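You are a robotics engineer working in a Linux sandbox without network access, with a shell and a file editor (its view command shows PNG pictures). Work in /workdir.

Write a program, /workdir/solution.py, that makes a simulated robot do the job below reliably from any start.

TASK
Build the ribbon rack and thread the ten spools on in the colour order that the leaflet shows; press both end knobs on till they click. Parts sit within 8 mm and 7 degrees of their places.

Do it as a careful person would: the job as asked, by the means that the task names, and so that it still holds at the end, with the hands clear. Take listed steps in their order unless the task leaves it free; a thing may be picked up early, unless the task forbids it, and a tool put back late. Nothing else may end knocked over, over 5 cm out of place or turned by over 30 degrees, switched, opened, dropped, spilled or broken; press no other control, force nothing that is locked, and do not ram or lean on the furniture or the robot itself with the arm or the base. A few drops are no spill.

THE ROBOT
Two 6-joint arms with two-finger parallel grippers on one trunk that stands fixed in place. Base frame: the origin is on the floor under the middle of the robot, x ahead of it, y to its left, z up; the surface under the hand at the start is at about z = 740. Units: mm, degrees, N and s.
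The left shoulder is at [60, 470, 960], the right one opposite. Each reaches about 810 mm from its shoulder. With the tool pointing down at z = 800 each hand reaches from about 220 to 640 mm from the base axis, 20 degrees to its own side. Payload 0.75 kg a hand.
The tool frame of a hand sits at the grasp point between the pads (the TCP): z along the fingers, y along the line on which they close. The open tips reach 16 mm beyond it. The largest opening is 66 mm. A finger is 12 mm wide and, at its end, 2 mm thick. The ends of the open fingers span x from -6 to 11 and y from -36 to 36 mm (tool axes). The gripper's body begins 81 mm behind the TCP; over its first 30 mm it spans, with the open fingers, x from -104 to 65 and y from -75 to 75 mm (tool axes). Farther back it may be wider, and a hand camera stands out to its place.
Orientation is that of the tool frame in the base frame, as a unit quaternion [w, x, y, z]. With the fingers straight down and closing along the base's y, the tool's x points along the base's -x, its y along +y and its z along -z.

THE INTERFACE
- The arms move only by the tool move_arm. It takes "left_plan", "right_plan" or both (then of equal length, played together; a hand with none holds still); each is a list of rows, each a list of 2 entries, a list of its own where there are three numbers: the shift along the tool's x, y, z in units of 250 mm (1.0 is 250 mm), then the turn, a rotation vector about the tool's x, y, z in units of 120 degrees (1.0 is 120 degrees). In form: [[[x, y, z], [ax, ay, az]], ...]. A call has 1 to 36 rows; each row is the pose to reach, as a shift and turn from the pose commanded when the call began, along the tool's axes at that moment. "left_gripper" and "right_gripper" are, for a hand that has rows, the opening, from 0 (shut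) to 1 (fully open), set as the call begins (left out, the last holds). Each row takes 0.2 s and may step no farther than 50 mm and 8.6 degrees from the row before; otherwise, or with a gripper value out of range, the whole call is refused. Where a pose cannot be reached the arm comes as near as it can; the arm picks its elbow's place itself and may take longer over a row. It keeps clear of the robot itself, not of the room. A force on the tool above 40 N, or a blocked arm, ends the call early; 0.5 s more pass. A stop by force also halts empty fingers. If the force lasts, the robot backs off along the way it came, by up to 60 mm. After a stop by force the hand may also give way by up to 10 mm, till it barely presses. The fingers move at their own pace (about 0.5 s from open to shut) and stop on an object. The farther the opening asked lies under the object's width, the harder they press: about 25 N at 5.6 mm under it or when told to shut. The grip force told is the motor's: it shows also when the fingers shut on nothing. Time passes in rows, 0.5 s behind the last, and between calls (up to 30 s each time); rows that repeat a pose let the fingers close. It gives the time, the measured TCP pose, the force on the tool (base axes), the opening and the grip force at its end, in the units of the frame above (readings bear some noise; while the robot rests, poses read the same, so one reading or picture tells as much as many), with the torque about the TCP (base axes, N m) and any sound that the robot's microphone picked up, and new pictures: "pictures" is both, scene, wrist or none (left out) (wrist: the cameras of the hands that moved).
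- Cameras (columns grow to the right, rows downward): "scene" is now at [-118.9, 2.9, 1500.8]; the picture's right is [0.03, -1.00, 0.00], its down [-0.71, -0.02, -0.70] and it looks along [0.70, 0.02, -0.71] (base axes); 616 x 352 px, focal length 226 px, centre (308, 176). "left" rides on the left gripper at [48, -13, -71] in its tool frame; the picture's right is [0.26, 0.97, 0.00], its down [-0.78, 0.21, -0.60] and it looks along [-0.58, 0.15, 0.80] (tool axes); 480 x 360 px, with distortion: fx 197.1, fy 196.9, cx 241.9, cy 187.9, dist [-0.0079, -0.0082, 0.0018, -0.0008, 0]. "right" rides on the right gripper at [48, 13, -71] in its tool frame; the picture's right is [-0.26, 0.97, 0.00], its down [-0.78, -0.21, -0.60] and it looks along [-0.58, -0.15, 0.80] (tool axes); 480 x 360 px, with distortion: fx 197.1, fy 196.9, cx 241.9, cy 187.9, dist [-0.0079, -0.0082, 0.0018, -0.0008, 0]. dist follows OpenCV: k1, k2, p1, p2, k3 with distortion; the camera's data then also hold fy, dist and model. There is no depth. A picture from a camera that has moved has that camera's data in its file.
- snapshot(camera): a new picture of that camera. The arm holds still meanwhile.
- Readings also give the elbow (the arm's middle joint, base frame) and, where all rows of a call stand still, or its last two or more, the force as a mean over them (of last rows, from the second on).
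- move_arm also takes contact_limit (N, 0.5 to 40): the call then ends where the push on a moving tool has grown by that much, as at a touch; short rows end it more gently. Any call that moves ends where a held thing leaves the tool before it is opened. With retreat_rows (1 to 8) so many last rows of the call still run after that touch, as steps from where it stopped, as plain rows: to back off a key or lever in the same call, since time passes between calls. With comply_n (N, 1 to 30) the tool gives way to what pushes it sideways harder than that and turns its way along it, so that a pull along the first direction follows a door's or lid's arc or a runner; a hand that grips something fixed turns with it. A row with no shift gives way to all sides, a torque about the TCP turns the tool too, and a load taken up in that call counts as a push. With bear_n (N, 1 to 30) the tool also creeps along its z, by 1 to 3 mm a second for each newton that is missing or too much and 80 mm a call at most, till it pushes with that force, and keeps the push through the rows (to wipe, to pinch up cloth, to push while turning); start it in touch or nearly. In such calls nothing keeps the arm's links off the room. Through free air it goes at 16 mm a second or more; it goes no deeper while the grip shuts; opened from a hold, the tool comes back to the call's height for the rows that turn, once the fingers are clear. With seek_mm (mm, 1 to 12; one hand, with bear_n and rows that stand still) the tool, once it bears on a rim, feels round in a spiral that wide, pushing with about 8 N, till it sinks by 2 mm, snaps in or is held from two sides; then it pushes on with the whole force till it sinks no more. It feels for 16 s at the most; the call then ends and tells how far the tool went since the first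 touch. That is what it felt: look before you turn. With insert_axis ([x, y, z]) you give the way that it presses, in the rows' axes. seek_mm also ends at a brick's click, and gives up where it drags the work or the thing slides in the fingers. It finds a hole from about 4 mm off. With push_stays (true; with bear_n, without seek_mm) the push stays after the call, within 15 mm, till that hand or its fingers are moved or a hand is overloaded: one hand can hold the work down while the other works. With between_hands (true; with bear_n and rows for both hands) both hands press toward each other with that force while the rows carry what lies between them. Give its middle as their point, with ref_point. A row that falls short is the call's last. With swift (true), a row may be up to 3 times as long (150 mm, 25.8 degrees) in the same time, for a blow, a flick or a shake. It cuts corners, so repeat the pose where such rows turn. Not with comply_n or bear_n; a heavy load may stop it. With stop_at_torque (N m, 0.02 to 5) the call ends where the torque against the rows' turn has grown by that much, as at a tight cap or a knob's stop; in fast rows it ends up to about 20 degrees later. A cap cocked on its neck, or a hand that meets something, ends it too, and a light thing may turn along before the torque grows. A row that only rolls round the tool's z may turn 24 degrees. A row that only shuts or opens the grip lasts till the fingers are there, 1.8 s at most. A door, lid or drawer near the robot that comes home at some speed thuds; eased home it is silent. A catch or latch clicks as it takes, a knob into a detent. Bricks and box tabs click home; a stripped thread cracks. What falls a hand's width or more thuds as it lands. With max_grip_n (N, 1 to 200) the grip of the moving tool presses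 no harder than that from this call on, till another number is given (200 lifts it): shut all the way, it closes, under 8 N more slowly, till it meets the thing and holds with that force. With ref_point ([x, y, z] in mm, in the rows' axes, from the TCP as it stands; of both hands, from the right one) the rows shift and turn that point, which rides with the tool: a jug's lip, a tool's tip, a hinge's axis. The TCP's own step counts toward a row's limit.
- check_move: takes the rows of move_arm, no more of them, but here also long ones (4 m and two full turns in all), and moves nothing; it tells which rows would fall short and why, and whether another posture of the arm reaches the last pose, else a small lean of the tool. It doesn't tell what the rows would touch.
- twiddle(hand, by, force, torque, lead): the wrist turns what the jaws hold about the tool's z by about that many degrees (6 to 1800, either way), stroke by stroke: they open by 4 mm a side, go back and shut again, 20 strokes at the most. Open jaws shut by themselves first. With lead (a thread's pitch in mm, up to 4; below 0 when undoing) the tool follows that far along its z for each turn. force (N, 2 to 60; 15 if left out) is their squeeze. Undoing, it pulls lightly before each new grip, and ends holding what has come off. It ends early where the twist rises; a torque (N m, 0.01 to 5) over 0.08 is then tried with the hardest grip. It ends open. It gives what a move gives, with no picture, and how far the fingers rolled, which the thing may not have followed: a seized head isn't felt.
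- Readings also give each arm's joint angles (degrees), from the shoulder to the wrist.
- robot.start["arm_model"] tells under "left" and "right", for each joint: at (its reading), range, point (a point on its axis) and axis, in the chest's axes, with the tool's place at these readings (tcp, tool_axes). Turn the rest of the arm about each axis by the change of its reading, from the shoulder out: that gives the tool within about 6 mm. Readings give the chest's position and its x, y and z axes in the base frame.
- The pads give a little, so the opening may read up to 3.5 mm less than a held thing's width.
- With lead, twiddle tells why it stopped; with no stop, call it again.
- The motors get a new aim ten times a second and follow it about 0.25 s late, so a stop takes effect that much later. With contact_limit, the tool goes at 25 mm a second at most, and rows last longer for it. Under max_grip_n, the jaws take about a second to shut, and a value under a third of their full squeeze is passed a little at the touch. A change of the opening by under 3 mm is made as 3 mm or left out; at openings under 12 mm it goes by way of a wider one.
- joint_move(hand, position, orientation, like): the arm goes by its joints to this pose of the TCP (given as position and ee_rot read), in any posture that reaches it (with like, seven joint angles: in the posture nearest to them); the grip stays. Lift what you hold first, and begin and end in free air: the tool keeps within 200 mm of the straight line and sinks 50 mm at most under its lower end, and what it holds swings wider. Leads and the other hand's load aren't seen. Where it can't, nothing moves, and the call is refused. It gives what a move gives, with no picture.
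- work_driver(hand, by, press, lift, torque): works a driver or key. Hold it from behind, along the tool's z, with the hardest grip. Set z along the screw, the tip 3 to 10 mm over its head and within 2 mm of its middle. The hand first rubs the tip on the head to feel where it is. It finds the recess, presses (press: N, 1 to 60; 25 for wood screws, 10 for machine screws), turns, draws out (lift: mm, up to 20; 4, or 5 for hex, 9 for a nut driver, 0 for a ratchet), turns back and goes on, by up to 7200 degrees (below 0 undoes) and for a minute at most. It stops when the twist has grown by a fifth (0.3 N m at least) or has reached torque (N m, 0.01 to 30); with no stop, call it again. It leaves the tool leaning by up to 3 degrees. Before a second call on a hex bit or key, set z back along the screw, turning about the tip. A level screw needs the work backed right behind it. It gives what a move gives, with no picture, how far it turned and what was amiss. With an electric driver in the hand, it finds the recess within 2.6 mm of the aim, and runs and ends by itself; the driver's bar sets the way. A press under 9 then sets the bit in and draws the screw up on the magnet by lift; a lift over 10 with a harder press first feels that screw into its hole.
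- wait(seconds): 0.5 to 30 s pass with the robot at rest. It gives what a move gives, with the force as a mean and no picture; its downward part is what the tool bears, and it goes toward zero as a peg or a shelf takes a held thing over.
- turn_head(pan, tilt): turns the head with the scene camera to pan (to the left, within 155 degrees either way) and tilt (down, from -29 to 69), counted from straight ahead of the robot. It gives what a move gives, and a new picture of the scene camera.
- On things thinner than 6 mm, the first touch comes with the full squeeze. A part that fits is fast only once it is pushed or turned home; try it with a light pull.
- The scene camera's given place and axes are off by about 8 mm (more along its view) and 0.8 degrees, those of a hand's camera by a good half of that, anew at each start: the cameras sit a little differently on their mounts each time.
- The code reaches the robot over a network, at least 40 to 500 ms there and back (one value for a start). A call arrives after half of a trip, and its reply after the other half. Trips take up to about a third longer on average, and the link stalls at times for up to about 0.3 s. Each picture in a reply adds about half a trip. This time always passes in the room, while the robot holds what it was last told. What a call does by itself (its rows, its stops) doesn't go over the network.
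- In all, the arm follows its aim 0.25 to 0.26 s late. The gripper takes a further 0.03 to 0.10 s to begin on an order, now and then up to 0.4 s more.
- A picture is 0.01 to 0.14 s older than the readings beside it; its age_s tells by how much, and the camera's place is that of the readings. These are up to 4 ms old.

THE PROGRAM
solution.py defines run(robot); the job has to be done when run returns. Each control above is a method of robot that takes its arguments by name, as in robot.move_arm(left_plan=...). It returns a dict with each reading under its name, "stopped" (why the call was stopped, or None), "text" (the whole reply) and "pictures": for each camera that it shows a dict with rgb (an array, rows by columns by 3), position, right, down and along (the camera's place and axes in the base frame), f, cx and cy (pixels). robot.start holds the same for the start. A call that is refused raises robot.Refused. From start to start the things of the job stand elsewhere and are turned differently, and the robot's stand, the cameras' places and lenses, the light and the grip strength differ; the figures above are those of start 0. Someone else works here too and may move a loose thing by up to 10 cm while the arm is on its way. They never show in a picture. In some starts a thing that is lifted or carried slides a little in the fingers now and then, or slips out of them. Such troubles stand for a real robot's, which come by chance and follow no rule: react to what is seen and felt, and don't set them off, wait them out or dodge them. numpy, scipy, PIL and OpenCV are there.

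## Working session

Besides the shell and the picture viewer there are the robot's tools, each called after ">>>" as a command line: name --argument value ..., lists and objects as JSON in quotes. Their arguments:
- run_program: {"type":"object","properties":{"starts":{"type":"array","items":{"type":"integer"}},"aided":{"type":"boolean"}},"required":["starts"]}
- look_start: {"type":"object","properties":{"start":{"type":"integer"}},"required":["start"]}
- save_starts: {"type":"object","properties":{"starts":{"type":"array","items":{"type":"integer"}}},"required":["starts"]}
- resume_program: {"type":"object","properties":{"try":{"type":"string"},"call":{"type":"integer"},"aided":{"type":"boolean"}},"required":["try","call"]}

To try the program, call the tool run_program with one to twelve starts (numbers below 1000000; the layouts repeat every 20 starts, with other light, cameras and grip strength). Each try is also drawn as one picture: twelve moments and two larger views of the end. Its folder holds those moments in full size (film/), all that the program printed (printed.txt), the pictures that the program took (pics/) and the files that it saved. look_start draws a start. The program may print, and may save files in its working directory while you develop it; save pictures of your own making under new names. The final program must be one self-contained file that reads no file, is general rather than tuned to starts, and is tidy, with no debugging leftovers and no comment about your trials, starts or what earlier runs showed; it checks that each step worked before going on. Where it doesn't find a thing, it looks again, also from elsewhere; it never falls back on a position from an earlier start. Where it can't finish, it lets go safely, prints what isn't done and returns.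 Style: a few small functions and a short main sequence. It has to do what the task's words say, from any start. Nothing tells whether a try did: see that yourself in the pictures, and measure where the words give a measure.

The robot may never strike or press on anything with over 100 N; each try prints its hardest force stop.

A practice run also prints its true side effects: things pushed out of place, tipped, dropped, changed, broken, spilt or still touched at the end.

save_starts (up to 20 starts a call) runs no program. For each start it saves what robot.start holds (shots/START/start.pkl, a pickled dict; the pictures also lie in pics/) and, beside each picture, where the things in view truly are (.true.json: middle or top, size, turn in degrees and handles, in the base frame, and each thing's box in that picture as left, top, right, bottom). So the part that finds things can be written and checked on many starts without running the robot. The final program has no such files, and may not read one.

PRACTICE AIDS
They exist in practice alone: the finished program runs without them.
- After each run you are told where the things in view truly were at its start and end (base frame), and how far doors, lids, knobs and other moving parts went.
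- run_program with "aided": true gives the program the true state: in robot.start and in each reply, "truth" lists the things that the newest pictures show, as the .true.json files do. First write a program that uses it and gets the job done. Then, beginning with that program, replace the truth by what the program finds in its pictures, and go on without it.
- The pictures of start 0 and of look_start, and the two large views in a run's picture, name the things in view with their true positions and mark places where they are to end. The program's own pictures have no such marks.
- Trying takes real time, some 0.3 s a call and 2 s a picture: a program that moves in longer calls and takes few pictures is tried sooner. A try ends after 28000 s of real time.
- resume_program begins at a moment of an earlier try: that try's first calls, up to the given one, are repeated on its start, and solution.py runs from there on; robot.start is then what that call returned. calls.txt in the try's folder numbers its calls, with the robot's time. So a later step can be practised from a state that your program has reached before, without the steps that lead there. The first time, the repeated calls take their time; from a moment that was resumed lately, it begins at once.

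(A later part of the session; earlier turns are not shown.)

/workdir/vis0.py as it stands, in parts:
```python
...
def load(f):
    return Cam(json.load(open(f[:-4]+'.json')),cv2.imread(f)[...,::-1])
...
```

```bash
cd /workdir; cat src/b_belief.py src/c_vision.py
```

```text
# ---------------------------------------------------------------- what is believed

class Frame:
    """A node of the tree. Six numbers of the filter's state correct its pose within its parent."""

    def __init__(self, name, parent, local=np.eye(4), shapes=()):
        self.name, self.parent, self.local, self.shapes = name, parent, local, shapes

    @property
    def pose(self):
        return self.parent.pose @ self.local if self.parent else self.local

    def twists(self):
        return twists(self.pose)

    def correct(self, step):
        self.local = self.local @ stepped(step)

    def rides_on(self, other):
        return self is other or self.parent is not None and self.parent.rides_on(other)

    def distance(self, points):
        """How far world points lie outside this frame's shapes."""
        points = placed(inv(self.pose), points)
        return np.min([shape.distance(points) for shape in self.shapes], axis=0)


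class Camera(Frame):
    """A camera's frame, with the colour casts of its pictures so far."""

    def __init__(self, name, parent, local=np.eye(4)):
        super().__init__(name, parent, local)
        self.casts = []


def spread(mm, degrees):
    return np.r_[np.broadcast_to(mm, 3), np.broadcast_to(degrees, 3)].astype(float)


class Belief:
    """All frames and the covariance of their errors."""

    def __init__(self):
        self.frames, self.cov = [], np.zeros((0, 0))

    def add(self, frame, doubt):
        self.frames.append(frame)
        self.cov = block_diag(self.cov, np.diag(np.square(doubt)))
        return frame

    def span(self, frame):
        start = 6 * self.frames.index(frame)
        return slice(start, start + 6)

    def jacobian(self, frame):
        """The world twist of a frame for each number of the state."""
        J = np.zeros((6, len(self.cov)))
        while frame:
            J[:, self.span(frame)] = frame.twists()
            frame = frame.parent
        return J

    def relative(self, frame, other):
        """The same as seen from another frame, as shifts and turns along the first one's axes."""
        return solve(twists(frame.pose), self.jacobian(frame) - self.jacobian(other))

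    def correct(self, step):
        for frame, part in zip(self.frames, step.reshape(-1, 6)):
            if part.any():
                frame.correct(part)

    def save(self):
        return [dict(vars(frame)) for frame in self.frames]

    def restore(self, saved):
        for frame, values in zip(self.frames, saved):
            vars(frame).update(values)

    def loosen(self, frame, doubt, keep=1., axes=None):
        """Adds doubt about a frame, along its own axes or others, after scaling down the doubt that there was."""
        span = self.span(frame)
        self.cov[span] *= keep
        self.cov[:, span] *= keep
        steps = doubt * (np.eye(6) if axes is None else solve(twists(frame.pose), twists(axes)))
        self.cov[span, span] += steps @ steps.T

    def attach(self, frame, parent):
        """Lets a frame ride on another parent from now on."""
        change = np.eye(len(self.cov))
        change[self.span(frame)] = self.relative(frame, parent)
        self.cov = change @ self.cov @ change.T
        frame.local, frame.parent = inv(parent.pose) @ frame.pose, parent

    def put(self, frame, T, doubt):
        frame.local = inv(frame.parent.pose) @ T if frame.parent else T
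        self.loosen(frame, doubt, keep=0)

    def bodies(self):
        return [frame for frame in self.frames if frame.shapes]


def render(bodies, eye, rays):
    """Casts rays at several bodies: reach, paint and face of what each meets first."""
    nearest = cast([], eye, rays)
    for k, body in enumerate(bodies):
        T = body.pose
        reach, paint, face = cast(body.shapes, (eye - T[:3, 3]) @ T[:3, :3], rays @ T[:3, :3])
        first = reach < nearest[0]
        for whole, part in zip(nearest, (reach, paint, face + 100 * k)):
            whole[first] = part[first]
    return nearest


# ---------------------------------------------------------------- pictures

def tint(rgb):
    """Colours as log(red / green), log(blue / green) and log brightness."""
    level = np.log(rgb + 6)
    return np.stack([level[..., 0] - level[..., 1], level[..., 2] - level[..., 1], level.mean(-1)], -1)


def likeness(tints, paint):
    """How well tints suit a paint, from 0 to 1. Darkness counts less, since it may be shade."""
    off = (tints - PAINT_MEAN[paint]) / PAINT_SPREAD[paint]
    off[..., 2] *= np.where(off[..., 2] < 0, .6, 1)
    return np.exp(-(off ** 2).sum(-1) / 3)


def camera_pose(shot):
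    T = np.eye(4)
    T[:3, :3] = Rotation.from_matrix(np.transpose([shot["right"], shot["down"], shot["along"]])).as_matrix()
    T[:3, 3] = shot["position"]
    return T


class Picture:
    """One picture with its lens and its colour cast."""
    STEP = 3

    def __init__(self, shot, camera):
        self.camera, self.rgb = camera, shot["rgb"].astype(np.float32)
        self.size = np.array(self.rgb.shape[1::-1])
        self.focal = np.array([shot["f"], shot.get("fy", shot["f"])])
        self.centre = np.array([shot["cx"], shot["cy"]]) - .5
        self.dist = np.array(shot.get("dist", np.zeros(5)), float)
        self.pose, self.casts = camera.pose, camera.casts
        tints = self.coarse()[1].reshape(-1, 3)
        bright = tints[tints[:, 2] > np.median(tints[:, 2]) - .3]
        self.cast = np.median(self.casts, axis=0) if self.casts else np.median(bright, axis=0) - (.02, -.02, .25)

    def project(self, points):
        """The pixels of world points; those behind the camera fall outside the picture."""
        seen = (points - self.pose[:3, 3]) @ self.pose[:3, :3]
        x, y = np.moveaxis(np.clip(seen[..., :2] / np.maximum(seen[..., 2:], 1e-6), -2, 2), -1, 0)
        k1, k2, p1, p2, k3 = self.dist
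        r = np.minimum(x * x + y * y, 3)
        radial = 1 + r * (k1 + r * (k2 + r * k3))
        return self.centre + self.focal * np.stack([x * radial + 2 * p1 * x * y + p2 * (r + 2 * x * x),
                                                    y * radial + 2 * p2 * x * y + p1 * (r + 2 * y * y)], -1)

    def inside(self, pixels, border=3):
        return ((pixels > border) & (pixels < self.size - 1 - border)).all(-1)

    def colours(self, pixels):
        if not pixels.size:
            return np.zeros(pixels.shape[:2] + (3,))
        return cv2.remap(self.rgb, pixels.astype(np.float32), None, cv2.INTER_LINEAR,
                         borderMode=cv2.BORDER_REPLICATE)

    def coarse(self):
        """A thinned grid of pixels: their rays in the world and their tints."""
        pixels = np.stack(np.meshgrid(*[np.arange(1., n, self.STEP) for n in self.size]), -1)
        flat = cv2.undistortPoints(((pixels - self.centre) / self.focal).reshape(-1, 1, 2), np.eye(3), self.dist)
        rays = unit(np.c_[flat[:, 0], np.ones(len(flat))]) @ self.pose[:3, :3].T
        return rays, tint(cv2.blur(self.rgb, (self.STEP, self.STEP))[1::self.STEP, 1::self.STEP])

    def balance(self, bodies):
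        """Takes the cast from the mat, where enough of it shows. Its hue is the same in all of a camera's pictures."""
        rays, tints = self.coarse()
        paint = render(bodies, self.pose[:3, 3], rays[::7])[1]
        mat = tints.reshape(-1, 3)[::7][paint == PAINT["mat"]]
        if len(mat) > 30:
            self.casts = self.camera.casts + [np.median(mat, axis=0) - PAINT_MEAN[PAINT["mat"]]]
            self.cast = np.r_[np.median(self.casts, axis=0)[:2], self.casts[-1][2]]


class Evidence:
    """What a picture says for poses of one body: colours that nothing else explains, and outlines."""

    def __init__(self, picture, body, others):
        self.picture, self.body, self.others, picture.pose = picture, body, others, picture.camera.pose
        rays, tints = picture.coarse()
        tints = tints - picture.cast
        depth, paint, _ = (a.reshape(tints.shape[:2]) for a in render(others, picture.pose[:3, 3], rays))
        explained = np.where(paint == PAINT["any"], .3, likeness(tints, paint))
        self.depth, self.gain = depth, np.zeros((len(PAINTS),) + depth.shape)
        for own in np.unique(body.skin[2]):
            self.gain[own] = cv2.GaussianBlur(likeness(tints, own) - explained, (0, 0), .6)
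        smooth = cv2.GaussianBlur(np.log(picture.rgb + 20), (0, 0), .8)
        slope = cv2.Sobel(smooth, -1, 1, 0) + 1j * cv2.Sobel(smooth, -1, 0, 1)
        grain = (slope ** 2).sum(-1) / ((abs(slope) ** 2).sum(-1) + .05)
        self.grain = cv2.GaussianBlur(grain.real, (0, 0), 1) + 1j * cv2.GaussianBlur(grain.imag, (0, 0), 1)

    def sample(self, points):
        """Pixels of points, their cells in the thinned grid, and whether they are in sight."""
        exact = self.picture.project(points)
        pixels = np.clip(exact, 0, self.picture.size - 2)
        cells = tuple(np.moveaxis((pixels[..., ::-1] + .5) // Picture.STEP, -1, 0).astype(int))
        near = norm(points - self.picture.pose[:3, 3], axis=-1) < self.depth[cells] + 10
        return pixels, cells, near & self.picture.inside(exact)

    def colour(self, poses, every=1):
        """The gain in colour and the area in sight, both as shares of the area that faces the camera."""
        points, normals, paints = (column[::every] for column in self.body.skin)
        points = placed(poses, points)
        area = np.maximum(np.sum((self.picture.pose[:3, 3] - points) @ poses[:, :3, :3] * normals, -1), 0)
        area /= area.sum(-1, keepdims=True) + 1e-9
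        _, cells, seen = self.sample(points)
        return (area * seen * self.gain[(paints,) + cells]).sum(-1), (area * seen).sum(-1)

    def relief(self, poses):
        """How well the darker paints on each face of the body, such as a bore, lie on darker pixels."""
        points, normals, paints = self.body.skin
        due, alike = PAINT_MEAN[paints, 2], normals @ normals.T > 0
        due = due - alike @ due / alike.sum(1)
        points = placed(poses, points)
        area = np.maximum(np.sum(unit(self.picture.pose[:3, 3] - points) @ poses[:, :3, :3] * normals, -1), 0)
        pixels, _, seen = self.sample(points)
        weights = area * due * (seen | (area * due == 0)).all(-1, keepdims=True) / area.sum(-1, keepdims=True)
        return (weights * (tint(self.picture.colours(pixels))[..., 2] - .2 * due)).sum(-1)

    def outline(self, poses, every=1):
        """How well the picture's edges run along those of the body, from -1 to 1."""
        eye = placed(inv(poses[0]), self.picture.pose[None, :3, 3])[0]
        points, tangents = edges_of(self.body.model, eye)
        some = np.linspace(0, len(points) - 1, 140 // every).astype(int)
        pixels, _, seen = self.sample(placed(poses, points[some]))
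        run = unit(self.picture.project(placed(poses, points[some] + tangents[some] / 10)) - pixels) @ (1, 1j)
        grain = self.grain[tuple(np.moveaxis(pixels[..., ::-1] + .5, -1, 0).astype(int))]
        return (-(grain * run.conj() ** 2).real * seen).mean(-1)


def merit(evidences, poses, every=1):
    """What several pictures say for each pose, by the part of the body that they show."""
    total, sight = 0, .7
    for evidence in evidences:
        gain, seen = evidence.colour(poses, every)
        total, sight = total + gain + evidence.outline(poses, every), sight + seen
    return total / sight


def sift(evidences, poses):
    """The best pose near some poses, by keeping ever fewer of them and shaking those."""
    for count, every, jitter in ((3000, 23, 4), (500, 7, 2.5), (120, 3, 1.5), (80, 1, 1), (60, 1, .5)):
        poses = poses[np.argsort(-merit(evidences, poses, every))[:count]]
        steps = RANDOM.normal(size=(3, count, 6)) * spread(jitter, (jitter / 5, jitter / 5, jitter))
        shaken = pose(poses[:, :3, 3] + steps[..., :3], steps[..., 3:]) @ pose(-poses[:, :3, 3]) @ poses
        poses = np.concatenate([poses, *shaken])
    return poses[merit(evidences, poses).argmax()]


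def climb(score, cov, count=200, rounds=9):
    """The step that scores best within a Gaussian doubt, by the cross-entropy method."""
    values, vectors = np.linalg.eigh(cov)
    scale = vectors * np.sqrt(np.maximum(values, 0))
    mean, shape = np.zeros(len(cov)), 1.5 * np.eye(len(cov))
    for _ in range(rounds):
        draws = RANDOM.multivariate_normal(mean, shape, count)
        best = draws[np.argsort(.002 * (draws ** 2).sum(1) - score(draws @ scale.T))[:count // 8]]
        mean, shape = best.mean(0), .8 * np.cov(best.T) + .2 * shape
    return scale @ mean


# ---------------------------------------------------------------- fitting edges

class Edges:
    """The samples of model edges that a picture should show, and the picture's edge beside each."""
    CREASED, WEIGHTS = [PAINT["white"], PAINT["wood"]], (2, 2, .35)

    def __init__(self, picture, bodies, wanted):
        self.picture, self.wanted, eye = picture, wanted, picture.pose[:3, 3]
        found = []
        for k, body in enumerate(wanted):
            T = body.pose
            points, tangents = edges_of(body.shapes, (eye - T[:3, 3]) @ T[:3, :3])
            found.append((np.full(len(points), k), points, placed(T, points), tangents @ T[:3, :3].T))
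        owner, local, points, tangents = (np.concatenate(column) for column in zip(*found))
        rays = unit(points - eye)
        across = np.cross(rays, tangents)
        keep = picture.inside(picture.project(points), 5) & (norm(across, axis=1) > .12)
        owner, local, points, rays, across = owner[keep], local[keep], points[keep], rays[keep], unit(across[keep])
        beside = unit(rays + np.array([-1.4, -.15, .15, 1.4])[:, None, None] * across / picture.focal[0])
        reach, paint, face = (a.reshape(4, -1) for a in render(bodies, eye, beside.reshape(-1, 3)))
        keep = (reach[1:3].max(0) > norm(points - eye, axis=1) - .6) & (paint != PAINT["hand"]).all(0)
        hands = [body for body in bodies if body.shapes[0].paint == PAINT["hand"]]
        for side in (-6, 6):
            keep &= np.isinf(render(hands, eye, unit(rays + side * across / picture.focal[0]))[0])
        keep &= (paint[0] == paint[1]) & (paint[2] == paint[3])
        contrast = norm((PAINT_MEAN[paint[0]] - PAINT_MEAN[paint[3]]) * self.WEIGHTS, axis=1) > .15
        keep &= np.where(paint[0] == paint[3], (face[0] != face[3]) & np.isin(paint[0], self.CREASED),
                         contrast | (paint[0] * paint[3] == PAINT["any"]))
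        self.outward = (np.sign(np.minimum(reach[3], 1e4) - np.minimum(reach[0], 1e4)) * (paint[0] != paint[3]))[keep]
        self.owner, self.local, self.paints = owner[keep], local[keep], paint[::3, keep, None]
        self.pixels = picture.project(points[keep])
        self.tolerance = np.maximum(.5 * picture.focal[0] / norm(points[keep] - eye, axis=1), 1)
        run = unit(picture.project(points[keep] + np.cross(across[keep], rays[keep]) / 10) - self.pixels)
        self.normals = run[:, ::-1] * (-1, 1)

    def match(self, reach):
        """Looks up to `reach` pixels to each side of each sample for an edge between the right colours."""
        offsets = np.arange(-21, 22) / 2
        line = self.pixels[:, None] + offsets[:, None] * self.normals[:, None]
        run = self.normals[:, None, ::-1] * (1, -1)
        rgb = np.mean([self.picture.colours(line + k * run) for k in (-.8, 0, .8)], axis=0)
        tints, offsets = tint(rgb) - self.picture.cast, offsets[4:-4]
        steep = norm(rgb[:, 6:-2] - rgb[:, 2:-6], axis=2)
        before, after = self.paints
        change = tints[:, 8:] - tints[:, :-8]
        due = unit((PAINT_MEAN[after] - PAINT_MEAN[before]) * self.WEIGHTS)
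        known = (before != after) & (before * after != 0)
        fit = np.where(known, np.maximum((unit(change * self.WEIGHTS) * due).sum(2), 0), 1)
        fit *= np.tanh(norm(change * (2, 2, 1), axis=2) / .4) * np.exp(-.5 * (offsets / reach[:, None]) ** 2)
        fit *= (.25 + likeness(tints[:, :-8], before)) * (.25 + likeness(tints[:, 8:], after))
        peaks = (steep[:, 1:-1] >= steep[:, :-2]) & (steep[:, 1:-1] > np.maximum(steep[:, 2:], 6))
        fit = fit[:, 1:-1] * peaks * (abs(offsets[1:-1]) <= reach[:, None])
        rows, best = np.arange(len(fit)), fit.argmax(1)
        left, top, right = (steep[rows, best + k] for k in range(3))
        shift = offsets[best + 1] + np.clip(.25 * (left - right) / np.minimum(left - 2 * top + right, -1e-6), -1, 1)
        self.found = self.pixels + shift[:, None] * self.normals
        self.weights = np.where(fit[rows, best] > .08, np.minimum(fit[rows, best], 1), 0)

    def linear(self, k, body):
        """For one body's samples: which they are, their pixels per world twist, and how far off each lies."""
        own = np.flatnonzero(self.owner == k)
        points = placed(body.pose, self.local[own])
        pixels = self.picture.project(points + np.vstack([np.zeros(3), .01 * np.eye(3)])[:, None])
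        slope = 100 * ((pixels[1:] - pixels[0]) * self.normals[own]).sum(-1).T
        return own, np.c_[slope, np.cross(points, slope)], ((self.found[own] - pixels[0]) * self.normals[own]).sum(1)


def polish(evidences, T):
    """Fits a lying body's pose to its edges in several pictures. Returns that pose and a score for it."""
    for reach in (3., 2., 1.5):
        body = Frame("candidate", None, T, evidences[0].body.model)
        information, pull, found = np.diag((.05, .05, 2, 2, 2, .02)), np.zeros(6), [False]
        for evidence in evidences:
            edges = Edges(evidence.picture, evidence.others + [body], [body])
            edges.match(np.full(len(edges.owner), reach))
            _, rows, miss = edges.linear(0, body)
            rows = rows @ twists(pose(T[:3, 3]))
            weighted = rows.T * edges.weights / (1 + miss ** 2)
            information, pull = information + weighted @ rows, pull + weighted @ miss
            found += list((edges.weights > 0) & (abs(miss) < edges.tolerance))
        step = solve(information, pull)
        T = pose(T[:3, 3] + step[:3], step[3:]) @ pose(-T[:3, 3]) @ T
    return T, np.mean(found) + (merit(evidences, T[None]) + sum(e.relief(T[None]) for e in evidences))[0]


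class Fit:
    """One update of the filter by one picture. `agreement` tells for each body how many of its edge
    samples were due in the picture and which share of them was found."""

    def __init__(self, belief, picture):
        self.belief, self.picture, self.before = belief, picture, belief.save()
        self.state = self.result = np.zeros(len(belief.cov))
        self.cov, self.searched = belief.cov.copy(), False
        self.agreement, self.colour, self.present, self.absent = {}, {}, set(), set()

    def move(self, state):
        self.belief.restore(self.before)
        self.belief.correct(state)
        self.state, self.picture.pose = state, self.picture.camera.pose

    def doubt(self, body):
        """How many pixels the body may lie from where it is drawn."""
        points = placed(body.pose, body.skin[0][::5])
        points = points[self.picture.inside(self.picture.project(points), -20)]
        J = self.belief.jacobian(body) - self.belief.jacobian(self.picture.camera)
        moves = np.dstack([np.zeros((len(points), 1, 1)) + np.eye(3), np.cross(points[:, None], np.eye(3))])
        mm = np.sqrt(np.einsum("nij,jk,nik->n", moves, J @ self.cov @ J.T, moves))
        pixels = mm / norm(points - self.picture.pose[:3, 3], axis=1) * self.picture.focal[0]
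        return np.median(pixels) if len(points) else 0

    def search(self, body):
        """Brings a body near its place in the picture, from wherever the doubt allows."""
        others = [other for other in self.belief.bodies() if not other.rides_on(body)]
        evidence = Evidence(self.picture, body, others)
        J = self.belief.relative(body, self.picture.camera)
        cov = J @ self.cov @ J.T
        step = climb(lambda steps: merit([evidence], body.pose @ stepped(steps)), cov)
        self.move(self.state + self.cov @ J.T @ solve(cov + 1e-6 * np.eye(6), step))

    def solve(self, edges, scale, ignored=()):
        """One Gauss-Newton step toward the matched edges."""
        prior = self.belief.cov
        information, pull = np.zeros_like(prior), np.zeros(len(prior))
        camera = self.belief.jacobian(self.picture.camera)
        for k, body in enumerate(edges.wanted):
            own, rows, miss = edges.linear(k, body)
            weights = edges.weights[own] / (1 + (miss / scale[own]) ** 2) ** 1.5
            if body not in ignored:
                found = (weights > 0) & (abs(miss) < edges.tolerance[own])
                self.agreement[body] = len(own), found.sum() / max(len(own), 1)
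            if len(own) > 5 and body not in ignored:
                weights *= 4 / (1 + weights.sum() / 50)
                J = self.belief.jacobian(body) - camera
                swell = weights * edges.outward[own]  # blur may widen or narrow the whole outline
                weighted = rows.T * weights - np.outer(rows.T @ swell, swell) / (swell @ edges.outward[own] + 10)
                information += J.T @ weighted @ rows @ J
                pull += J.T @ weighted @ miss
        cov = solve(np.eye(len(prior)) + prior @ information, prior)
        self.cov = (cov + cov.T) / 2
        self.move(self.cov @ (pull + information @ self.state))

    def refine(self, wanted):
        """Fits some bodies by their edges. Those that the picture doesn't bear out are left as they were."""
        doubts = np.clip([2.5 * self.doubt(body) for body in wanted], 3, 8)
        for share in (1, .6, .3):
            edges = Edges(self.picture, self.belief.bodies(), wanted)
            reach = np.maximum(share * doubts, 2)[edges.owner]
            edges.match(reach)
            for sharpness in (2, 3, 4):
                self.solve(edges, reach / sharpness)
        self.solve(edges, reach / 3, [body for body in wanted if self.agreement[body][1] < .4])

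    def run(self, kit, parts):
        """Works out the update and leaves the belief as it was."""
        self.searched = self.doubt(kit) > 4
        if self.searched:
            self.search(kit)
            self.picture.balance(self.belief.bodies())
            self.refine([kit, parts[0]])
        self.picture.balance(self.belief.bodies())
        for part in parts:
            if self.doubt(part) > 5:
                self.search(part)
        self.refine([kit] + parts)
        self.judge()
        self.result = self.state
        self.move(0 * self.state)
        return self

    def apply(self):
        self.move(self.result)
        self.belief.cov = self.cov
        return self

    def tally(self, part):
        """How many samples were due, and how many were found, on a part and on all that rides on it."""
        return sum(np.array([count, count * share])
                   for body, (count, share) in self.agreement.items() if body.rides_on(part))

    def judge(self):
        """Sorts the bodies that should show clearly into those that are there and those that are not."""
        bodies = self.belief.bodies()
        rays, tints = self.picture.coarse()
        _, paint, face = render(bodies, self.picture.pose[:3, 3], rays)
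        alike = likeness(tints.reshape(-1, 3) - self.picture.cast, paint)
        for body, (count, share) in self.agreement.items():
            cells = (face // 100 == bodies.index(body)) & (paint != PAINT["any"])
            if count >= 15 and cells.sum() >= 10:
                self.colour[body] = colour = alike[cells].mean()
                if share >= .4 and colour > .35:
                    self.present.add(body)
                elif share < .3 or colour < .25:
                    self.absent.add(body)
```

```bash
cd /workdir; cat src/a_shapes.py
```

```text
"""Builds the ribbon rack of the leaflet with two arms.

The kit, its parts and both arms form one tree of frames. A Kalman filter fits the edges of their
models to the hand cameras' pictures, which also calibrates the arms. A planner picks hand and grasp
for each part, and each step is checked in new pictures. Units are mm, degrees and N.
"""
import contextlib
import functools
import itertools

import cv2
import numpy as np
from numpy.linalg import inv, norm, solve
from scipy.linalg import block_diag
from scipy.spatial import ConvexHull
from scipy.spatial.transform import Rotation

# ---------------------------------------------------------------- poses

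X, Y, Z = np.eye(3)
RANDOM = np.random.default_rng(0)


def pose(place=(0, 0, 0), turn=(0, 0, 0)):
    """4 x 4 pose(s) from place(s) and rotation vector(s)."""
    place, turn = np.broadcast_arrays(np.asarray(place, float), np.asarray(turn, float))
    T = np.zeros(place.shape[:-1] + (4, 4))
    matrices = Rotation.from_rotvec(np.radians(turn).reshape(-1, 3)).as_matrix()
    T[..., :3, :3] = matrices.reshape(place.shape + (3,))
    T[..., :3, 3] = place
    T[..., 3, 3] = 1
    return T


def stepped(steps):
    """Pose(s) from shift and turn in one vector."""
    return pose(steps[..., :3], steps[..., 3:])


def turned(axis, angles):
    return pose(turn=np.multiply.outer(angles, axis))


def placed(T, points):
    return np.asarray(points) @ np.swapaxes(T[..., :3, :3], -1, -2) + T[..., None, :3, 3]


def gap(A, B):
    """Shift and turn from B to A, along the axes of B."""
    D = inv(B) @ A
    return np.r_[D[:3, 3], Rotation.from_matrix(D[:3, :3]).as_rotvec(degrees=True)]


def combinations(*choices):
    return np.array(list(itertools.product(*choices)))


def unit(v):
    return v / np.maximum(norm(v, axis=-1, keepdims=True), 1e-9)


def angle(a, b):
    return np.degrees(np.arccos(np.clip(np.sum(unit(a) * unit(b), -1), -1, 1)))


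def twists(T):
    """The world twists (6 x 6, mm and rad) of unit shifts and turns along a frame's own axes."""
    R, spin = T[:3, :3], np.radians(T[:3, :3])
    return np.block([[R, np.cross(T[:3, 3], spin.T).T], [np.zeros((3, 3)), spin]])


# ---------------------------------------------------------------- shapes

# Each paint: mean and spread of log(red / green), log(blue / green) and log brightness.
PAINTS = {
    "any": (0, 0, 0, 9, 9, 9),
    "mat": (.09, .22, 0, .03, .05, .45),
    "wood": (.22, -.29, .1, .06, .09, .55),
    "slot": (.27, -.32, -.3, .06, .09, .5),
    "white": (.02, -.02, .4, .04, .05, .45),
    "hole": (.03, -.03, -.5, .2, .2, .8),
    "steel": (.01, .02, .35, .05, .07, .6),
    "brown": (.28, -.16, -.5, .07, .09, .45),
    "bore": (.28, -.1, -2.1, .15, .15, .6),
    "card": (.03, -.02, .4, .07, .08, .6),
    "hand": (0, 0, -1, .1, .1, .6),
    "red": (.95, .03, -.3, .28, .1, .55),
    "orange": (.54, -.68, 0, .12, .25, .55),
    "yellow": (.13, -.95, .15, .07, .3, .6),
    "green": (-.58, -.53, -.1, .17, .16, .55),
    "teal": (-.75, .04, -.1, .25, .06, .55),
    "blue": (-.38, .55, -.1, .16, .14, .55),
    "purple": (.38, .64, -.1, .12, .15, .55),
    "pink": (.49, .28, .3, .11, .07, .55),
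    "grey": (-.02, .04, .2, .045, .05, .45),
    "black": (0, .04, -.75, .06, .07, .45),
}
PAINT = {name: k for k, name in enumerate(PAINTS)}
PAINT_MEAN, PAINT_SPREAD = np.hsplit(np.array(list(PAINTS.values()), float), 2)


class Shape:
    def __init__(self, paint, corners):
        self.paint, self.corners = PAINT[paint], np.array(corners, float)
        self.middle = (self.corners.min(0) + self.corners.max(0)) / 2
        self.bound = norm(self.corners - self.middle, axis=1).max()


class Block(Shape):
    """A convex polyhedron. Its edges carry a sample every `pitch` mm, or none."""

    def __init__(self, paint, corners, pitch=4):
        super().__init__(paint, corners)
        hull = ConvexHull(self.corners)
        self.planes = np.unique(hull.equations.round(6), axis=0)
        self.points, self.tangents = np.zeros((2, 0, 3))
        for face, others in enumerate(hull.neighbors if pitch else []):
            for k, other in enumerate(others):
                if face < other and hull.equations[face, :3] @ hull.equations[other, :3] < .95:
                    a, b = self.corners[np.delete(hull.simplices[face], k)]
                    count = int(norm(b - a) / pitch) + 1
                    along = (np.arange(count)[:, None] + .5) / count
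                    self.points = np.vstack([self.points, a + along * (b - a)])
                    self.tangents = np.vstack([self.tangents, [unit(b - a)] * count])

    def edges(self, eye):
        return self.points, self.tangents

    def hit(self, eye, rays):
        """How far each ray goes to this shape, and which face it meets."""
        slope = rays @ self.planes[:, :3].T + 1e-12
        reach = -(self.planes[:, :3] @ eye + self.planes[:, 3]) / slope
        entries = np.where(slope < 0, reach, -np.inf)
        enter, leave = entries.max(1), np.where(slope > 0, reach, np.inf).min(1)
        return np.where((enter > 0) & (enter < leave), enter, np.inf), entries.argmax(1)

    def distance(self, points):
        return (points @ self.planes[:, :3].T + self.planes[:, 3]).max(-1)


class Drum(Shape):
    """A cylinder whose axis runs along y."""

    def __init__(self, paint, radius, ends, x=0., z=0.):
        self.radius, self.ends, self.axis = radius, ends, np.array([x, 0, z])
        ring = turned(Y, np.linspace(0, 360, int(12 + radius), endpoint=False))[:, :3, 0]
        super().__init__(paint, np.vstack([self.axis + radius * ring + y * Y for y in ends]))
        self.tangents = np.tile(np.cross(ring, Y), (2, 1))
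        self.stations = np.linspace(*ends, int((ends[1] - ends[0]) / 3) + 2)[1:-1, None] * Y

    def edges(self, eye):
        out = (eye - self.axis) * (1, 0, 1)
        lean = min(self.radius / norm(out), 1)
        sides = [unit(out) * lean + np.cross(unit(out), Y) * s * np.sqrt(1 - lean ** 2) for s in (1, -1)]
        points = np.vstack([self.corners] + [self.axis + self.radius * s + self.stations for s in sides])
        return points, np.vstack([self.tangents, np.tile(Y, (2 * len(self.stations), 1))])

    def hit(self, eye, rays):
        flat, start = rays[:, ::2], (eye - self.axis)[::2]
        square = (flat ** 2).sum(1) + 1e-12
        middle = -(flat @ start) / square
        half = middle ** 2 - (start @ start - self.radius ** 2) / square
        chord = np.sqrt(np.maximum(half, 0))
        caps = np.sort((np.array(self.ends) - eye[1]) / (rays[:, 1:2] + 1e-12), 1)
        enter, leave = np.maximum(middle - chord, caps[:, 0]), np.minimum(middle + chord, caps[:, 1])
        return np.where((half > 0) & (enter > 0) & (enter < leave), enter, np.inf), enter == caps[:, 0]

    def distance(self, points):
        out = norm((points - self.axis)[..., ::2], axis=-1) - self.radius
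        return np.maximum(out, np.maximum(self.ends[0] - points[..., 1], points[..., 1] - self.ends[1]))


def box(paint, x, y, z, pitch=4):
    return Block(paint, list(itertools.product(x, y, z)), pitch)


def around(middle, half):
    return middle - half, middle + half


def loft(paint, sections, pitch=None):
    """A block through rectangles, each given as (z, x range, y range)."""
    return Block(paint, [(x, y, z) for z, xs, ys in sections for x in xs for y in ys], pitch)


# ---------------------------------------------------------------- the kit

# The kit's frame lies on the mat under the middle of the slot; y runs along the rods to their heads.
TABLE_HEIGHT, MAT_THICKNESS = 740, 9
MAT = (-224.8, 134.2), (-351, 212.6)
BASE, BASE_TOP = ((-83.8, 83.8), (-152.9, 34.8)), 27.4
SLOT, SLOT_FLOOR = (around(0, 70.55), around(0, 21.35)), 6.5
SPOOL_RAILS = {-170: (-337, -189.2), -87: (-337, -189.2), -4: (-337, -245), 79: (-337, -245)}
ROD_RESTS = [(x, y) for x in (-133.4, -189.4) for y in (-104.2, -1)]
HOLES, HOLE_HEIGHT, UPRIGHT_HALF, ROD_DROOP = {"far": 43, "near": -43}, 69.2, 21, .8
ROD_LENGTH, HEAD_LENGTH, TIE_HALF, KNOB_HALF, KNOB_BORE = 169.7, 19, 3.8, 10, 14
SPOOL_WIDTH, SPOOL_PLAY, KNOB_WIDTH = 20, 3.3, 24

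# The leaflet's colours on each rod, from the upright outward.
COLOUR_ORDER = {"near": ("red", "orange", "yellow", "green", "teal"),
                "far": ("blue", "purple", "pink", "grey", "black")}

# Where the kit's rails hold each part, which is where it is looked for first.
SPOOL_HOMES = {"green": (-170, -319), "black": (-170, -263), "orange": (-170, -207), "purple": (-87, -319),
               "teal": (-87, -263), "grey": (-87, -207), "yellow": (-4, -319), "blue": (-4, -263),
               "red": (79, -319), "pink": (79, -263)}
ROD_HOMES = {"far": (-133.4, 21.3, 18), "near": (-189.4, 21.3, 18)}
KNOB_HOMES = {"far": (-150.2, 109.2, 11.9), "near": (-150.2, 172.2, 11.9)}
UPRIGHT_HOME, TIE_HOME = (4.8, 93.2, 0), (4.8, 176, 16)


def kit_shapes():
    shapes = [box("mat", *MAT, (-.1, 0), 6)]
    for side in (1, -1):
        shapes += [box("wood", around(x + side * 18.6, 2.9), y, (0, 5.2)) for x, y in SPOOL_RAILS.items()]
        shapes += [box("wood", around(x + side * 8.85, 3.45), around(y, 4.8), (0, 17.8)) for x, y in ROD_RESTS]
        shapes += [box("wood", around(KNOB_HOMES["far"][0] + side * 12.55, 2.85), (86, 195.6), (0, 4)),
                   box("wood", around(TIE_HOME[0], 25), around(TIE_HOME[1] + side * 7.55, 2.95), (0, 7.9))]
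    return shapes


def room_shapes():
    """What the hands keep clear of besides the kit: the table, the leaflets and the kits next to this one."""
    return [box("any", (-260, 400), (-900, 700), (-60, -MAT_THICKNESS), None), box("any", *MAT, (-60, 0), None),
            loft("any", [(-9, (155, 330), (-900, 700)), (250, (275, 330), (-900, 700))]),
            box("any", (-180, 160), (290, 700), (-9, 50), None), box("any", (-180, 160), (-900, -420), (-9, 30), None)]


def within(points, ranges):
    return np.all([(low < points[:, k]) & (points[:, k] < high) for k, (low, high) in enumerate(ranges)], axis=0)


def base_shapes():
    return [box("wood", *BASE, (0, BASE_TOP)), box("slot", *SLOT, around(BASE_TOP, .02))]


def upright_shapes():
    return [box("white", around(0, 69.9), around(0, 20.9), (0, 96.9))] + [
        Drum("hole", 6.2, around(0, 20.92), x, HOLE_HEIGHT) for x in HOLES.values()]


def tie_shapes():
    return [box("white", around(0, 60), around(0, 3.8), around(0, 15.9))] + [
        Drum("hole", 7.3, around(0, 3.82), x) for x in HOLES.values()]


def rod_shapes():
    return [Drum("steel", 5.5, (-167.7, 0)), Drum("brown", 11.1, (0, .8)), Drum("brown", 11.9, (.8, 16.4)),
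            Drum("brown", 9.4, (16.4, 19))]


def knob_shapes():
    return [Drum("brown", 9.6, (-10.3, -7.9)), Drum("brown", 11.9, (-7.9, 9)), Drum("brown", 11.1, (9, 9.8)),
            Drum("bore", 7, (7, 9.82))]


def spool_shapes(colour):
    return [Drum(colour, 22.7, around(0, 8.5)), Drum("card", 24, (-10.1, -8.5)), Drum("card", 24, (8.5, 10.1)),
            Drum(colour, 19.9, around(0, 10.12)), Drum("card", 12, around(0, 10.14)),
            Drum("hole", 8.8, around(0, 10.16))]


# A finger's cross-sections in the tool frame, with y counted outward from its pad.
FINGER = [(16, (-3, 7), (0, 2)), (-20, (-15, 16), (3.7, 17)), (-55, (-29, 28), (7.7, 25)), (-81, (-25, 25), (8.5, 25))]


@functools.cache
def hand_shapes(opening):
    shapes = [box("hand", (-36, 22), around(0, 75), (-110, -81), None),
              box("hand", (-38, 30), around(0, 30), (-225, -110), None),
              box("hand", (-115, -58), around(0, 22), (-148, -88), None),
              box("hand", (40, 66), around(0, 30), (-100, -76), None)]
    for side in (1, -1):
        sections = [(z, x, side * np.add(y, opening / 2)) for z, x, y in FINGER]
        shapes += [loft("hand", sections[:2]), loft("hand", sections[1:])]
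    return shapes


def cast(shapes, eye, rays):
    """For each unit ray: how far it goes to the nearest shape, the paint there and a number for the face."""
    reach, paint, face = np.full(len(rays), np.inf), np.zeros(len(rays), int), np.zeros(len(rays), int)
    for shape in shapes:
        toward = shape.middle - eye
        clear = toward @ toward - shape.bound ** 2
        near = np.flatnonzero(rays @ toward > (np.sqrt(clear) if clear > 0 else -np.inf))
        if len(near):
            length, side = shape.hit(eye, rays[near])
            first = length < reach[near]
            near = near[first]
            reach[near], paint[near], face[near] = length[first], shape.paint, side[first]
    return reach, paint, face


def edges_of(shapes, eye):
    """Points on the edges and outlines of some shapes as an eye sees them, and the edges' directions there."""
    return [np.vstack(column) for column in zip(*[shape.edges(eye) for shape in shapes])]


def skin(shapes, pitch):
    """Points on the outside of some shapes, the way that each faces and its paint."""
    corners = np.vstack([shape.corners for shape in shapes])
    low, size = corners.min(0), np.ptp(corners, axis=0)
    counts = np.maximum(np.round(size / pitch), 2)
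    grid = combinations(*[(np.arange(n) + .5) / n for n in counts]) * size + low
    found = []
    for axis, side in itertools.product(range(3), (1, -1)):
        outward = side * np.eye(3)[axis]
        eye = low + size / 2 + 1e5 * outward
        rays = unit(grid[grid[:, axis] == grid[0, axis]] - eye)
        reach, paint, _ = cast(shapes, eye, rays)
        met = np.isfinite(reach)
        area = np.prod(np.delete(size / counts, axis))
        found.append((eye + rays[met] * reach[met, None], np.tile(area * outward, (met.sum(), 1)), paint[met]))
    return [np.concatenate(column) for column in zip(*found)]
```

```bash
cd /workdir; cat e8.py; cat picplay.py; cat runs/051_start5011/printed.txt; grep -n -i "stop\|reach\|meet\|blocked" runs/051_start5011/calls.txt | head -40; ls runs/051_start5011; tail -5 runs/051_start5011/calls.txt
```

```text
import sys; sys.path.insert(0, '/workdir')
from devtools import *
import main_050 as m
from main_050 import *
def run(robot):
    print({k: v for k, v in os.environ.items() if 'THREAD' in k})
    print(robot.start['arm_model']['left'])
    rec = Recorder(robot); instrument(m, rec)
    bench = Bench(rec); m.survey(bench)
    arm = bench.left
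    bench.upright.shapes = bench.upright.model
    knob = bench.rods[1].knob
    bench.belief.put(knob, bench.kit.pose @ pose((-150.2, 117, 12)), spread(1, 1)); knob.shapes = ()
    bench.rods[0].knob.shapes = ()
    bench.travel(arm, np.array([-73, 12, 120, 43, 86, 74.]))
    lines = [-Z]
    for _ in range(5):
        try: bench.view(arm, knob.middle(), 180, lines, 30, knob); print('view', arm.angles.round())
        except Failure as f:
            print('STOP', arm.angles.round(), arm.aim.round(), notes(rec.reply)); arm.relax(); arm.synchronise()
    bench.park(arm)
    out = []
    for side in (bench.left, bench.right):
      sign = 1 if side is bench.left else -1
      for n in range(110):
        while True:
            q = RANDOM.uniform(LOWEST, HIGHEST); T = side.pose_at(q)
            if 150 < T[0, 3] < 420 and 760 < T[2, 3] < 1000 and -100 < sign * T[1, 3] < 520 and T[2, 2] < .3: break
        path = np.linspace(side.command, q, 25)[1:]
        try: r = robot.check_move(**side.rows(path))
        except robot.Refused as e: print('refused', e); continue
        out.append((side.side, path, r['text']))
        if n < 6: print(q.round(), r['text'])
    pickle.dump(out, open('checks.pkl', 'wb'))
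"""picplay.py RUN [module] [last picture]: runs the program against a kinematic robot that returns the run's pictures in order."""
from devtools import *
import json, types, shutil, importlib
from scipy.spatial.transform import Rotation
class Done(BaseException): pass
class Robot:
    class Refused(Exception): pass
    def __init__(s, m, run, last=9999):
        s.m = m; s.folder = glob.glob('/workdir/runs/' + run + '*')[0]; n = s.folder.split('start')[-1]
        s.start = pickle.load(open(f'/workdir/shots/{n}/start.pkl', 'rb')); s.state = dict(s.start, pictures={}, stopped=None, text=''); s.width = 0
        s.files = [f for f in sorted(glob.glob(s.folder + '/pics/*.png')) if not os.path.basename(f).startswith('000') and int(os.path.basename(f)[:3]) <= last]
        s.mount = {k: np.linalg.inv(s.pose(k)) @ m.camera_pose(s.start['pictures'][k]) for k in m.SIDES}
        s.command = {k: s.pose(k) for k in m.SIDES}; s.number = 0; s.bench = None; s.hook = None
    def pose(s, side): return s.m.Arm.read_pose(types.SimpleNamespace(side=side), s.state)
    def set(s, side, T): s.state[side + '_position'] = T[:3, 3]; s.state[side + '_ee_rot'] = np.roll(Rotation.from_matrix(T[:3, :3]).as_quat(), 1)
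    def shot(s, side):
        if not s.files: raise Done
        f = s.files.pop(0); s.number = int(os.path.basename(f)[:3])
        if side not in f: log('DIVERGED at', f, side); raise Done
        d = json.load(open(f[:-4] + '.json')); d['rgb'] = cv2.imread(f)[..., ::-1].copy()
        if side in s.m.SIDES:
            T = s.m.camera_pose(d) @ np.linalg.inv(s.mount[side]); off = s.m.gap(T, s.pose(side)); s.set(side, T)
            log(f'PIC {s.number} {side} off {np.linalg.norm(off[:3]):.0f} mm {np.linalg.norm(off[3:]):.0f} deg')
        return d
    def turn_head(s, **kw): return dict(s.state, pictures={'scene': s.shot('scene')})
    def move_arm(s, **kw):
        for side in s.m.SIDES:
            if side + '_plan' in kw:
                row = kw[side + '_plan'][-1]; s.command[side] = s.command[side] @ s.m.pose(np.array(row[0]) * 250, np.array(row[1]) * 120); s.set(side, s.command[side])
            if side + '_gripper' in kw: s.state[side + '_opening'] = kw[side + '_gripper'] * 66 or s.width
        pics = {side: s.shot(side) for side in s.m.SIDES if 'pictures' in kw and side + '_plan' in kw}
        return dict(s.state, pictures=pics)
    def joint_move(s, hand, position, orientation):
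        s.state[hand + '_position'], s.state[hand + '_ee_rot'] = position, orientation; s.command[hand] = s.pose(hand); return dict(s.state)
class Counter:
    def __init__(s, robot): s.robot, s.start, s.Refused, s.reply = robot, robot.start, robot.Refused, {'time': 0}
    calls = property(lambda s: s.robot.number)
    def __getattr__(s, name): return getattr(s.robot, name)
def prepare(run, module='main_050', last=9999, out=None):
    m = importlib.import_module(module); robot = Robot(m, run, last); rec = Counter(robot)
    out = out or '/workdir/view/pp' + robot.folder.split('start')[-1]
    shutil.rmtree(out, ignore_errors=True); os.makedirs(out); os.chdir(out)
    m.friction = lambda a, d: 0 * a
    shut_on = m.shut_on
    def shut(bench, arm, part, hold, width, *a):
        robot.width = width - 1
        try: shut_on(bench, arm, part, hold, width, *a)
        finally: robot.width = 0
    m.shut_on = shut; m.borne = lambda *a: True; m.Arm.press = lambda *a: True
    m.squeeze = lambda bench, rod: setattr(bench.right, 'clicked', True)
    follow = m.Arm.follow
    m.Arm.follow = lambda self, path, free=True, **k: follow(self, path, False, **k)
    instrument(m, rec)
    return m, rec
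if __name__ == '__main__':
    m, rec = prepare(sys.argv[1], *sys.argv[2:3], *map(int, sys.argv[3:4]))
    try: m.run(rec)
    except Done: pass
Trouble: the near knob is not where it should be.
Trouble: the arm was stopped on its way.
Trouble: the fingers missed the near knob.
Trouble: the fingers missed the near knob.
Trouble: the fingers missed the near knob.
Trouble: the fingers missed the near knob.
Trouble: the fingers missed the near knob.
Trouble: the fingers missed the near knob.
Not done: near knob, last check.
calls.txt
film
film.png
pics
printed.txt
solution.py
587 1446.2 s move_arm
588 1447.6 s move_arm
589 1449.6 s move_arm
590 1451.0 s move_arm
591 1454.2 s move_arm
```

```bash
cd /workdir; python - <<'E'
import pickle, re, numpy as np
np.set_printoptions(precision=0, suppress=True, linewidth=200)
C=pickle.load(open('runs/053_start5011/checks.pkl','rb'))
from collections import Counter
print(len(C))
for side,path,text in C[:6]:
    print(side, path[0], path[-1]); print(text[:900]); print()
E
```

```text
220
left [ -2. -15. 105.   2.  84.   4.] [-63.   6. 103.  39.  57. 111.]
left hand would fall short: row 23, 24 (row 23: joint 6 at its end (1 is at the shoulder); short by 5.0 mm and 60.0 degrees; another posture of the arm reaches the last pose)

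left [ -3. -15. 107.   6.  85.  -4.] [-85.  10. 146. 132.  77. -96.]
every row is in reach

left [ -0. -14. 105.   1.  85.   3.] [ -8.  28. 106.  26.  92.  83.]
every row is in reach

left [  1. -16. 106.  -1.  85.  -1.] [ 10.  -7. 123. -35.  77. -18.]
every row is in reach

left [ -3. -14. 104.   5.  82.   3.] [-72.  31.  94. 109.  19.  85.]
left hand would fall short: row 19, 20, 21, 22, 23, 24 (row 19: the arm is stretched; short by 29.0 mm and 238.0 degrees; another posture of the arm reaches the last pose)

left [ -4. -14. 104.   3.  86.   2.] [-90.  35.  72.  57. 101.  45.]
every row is in reach
```

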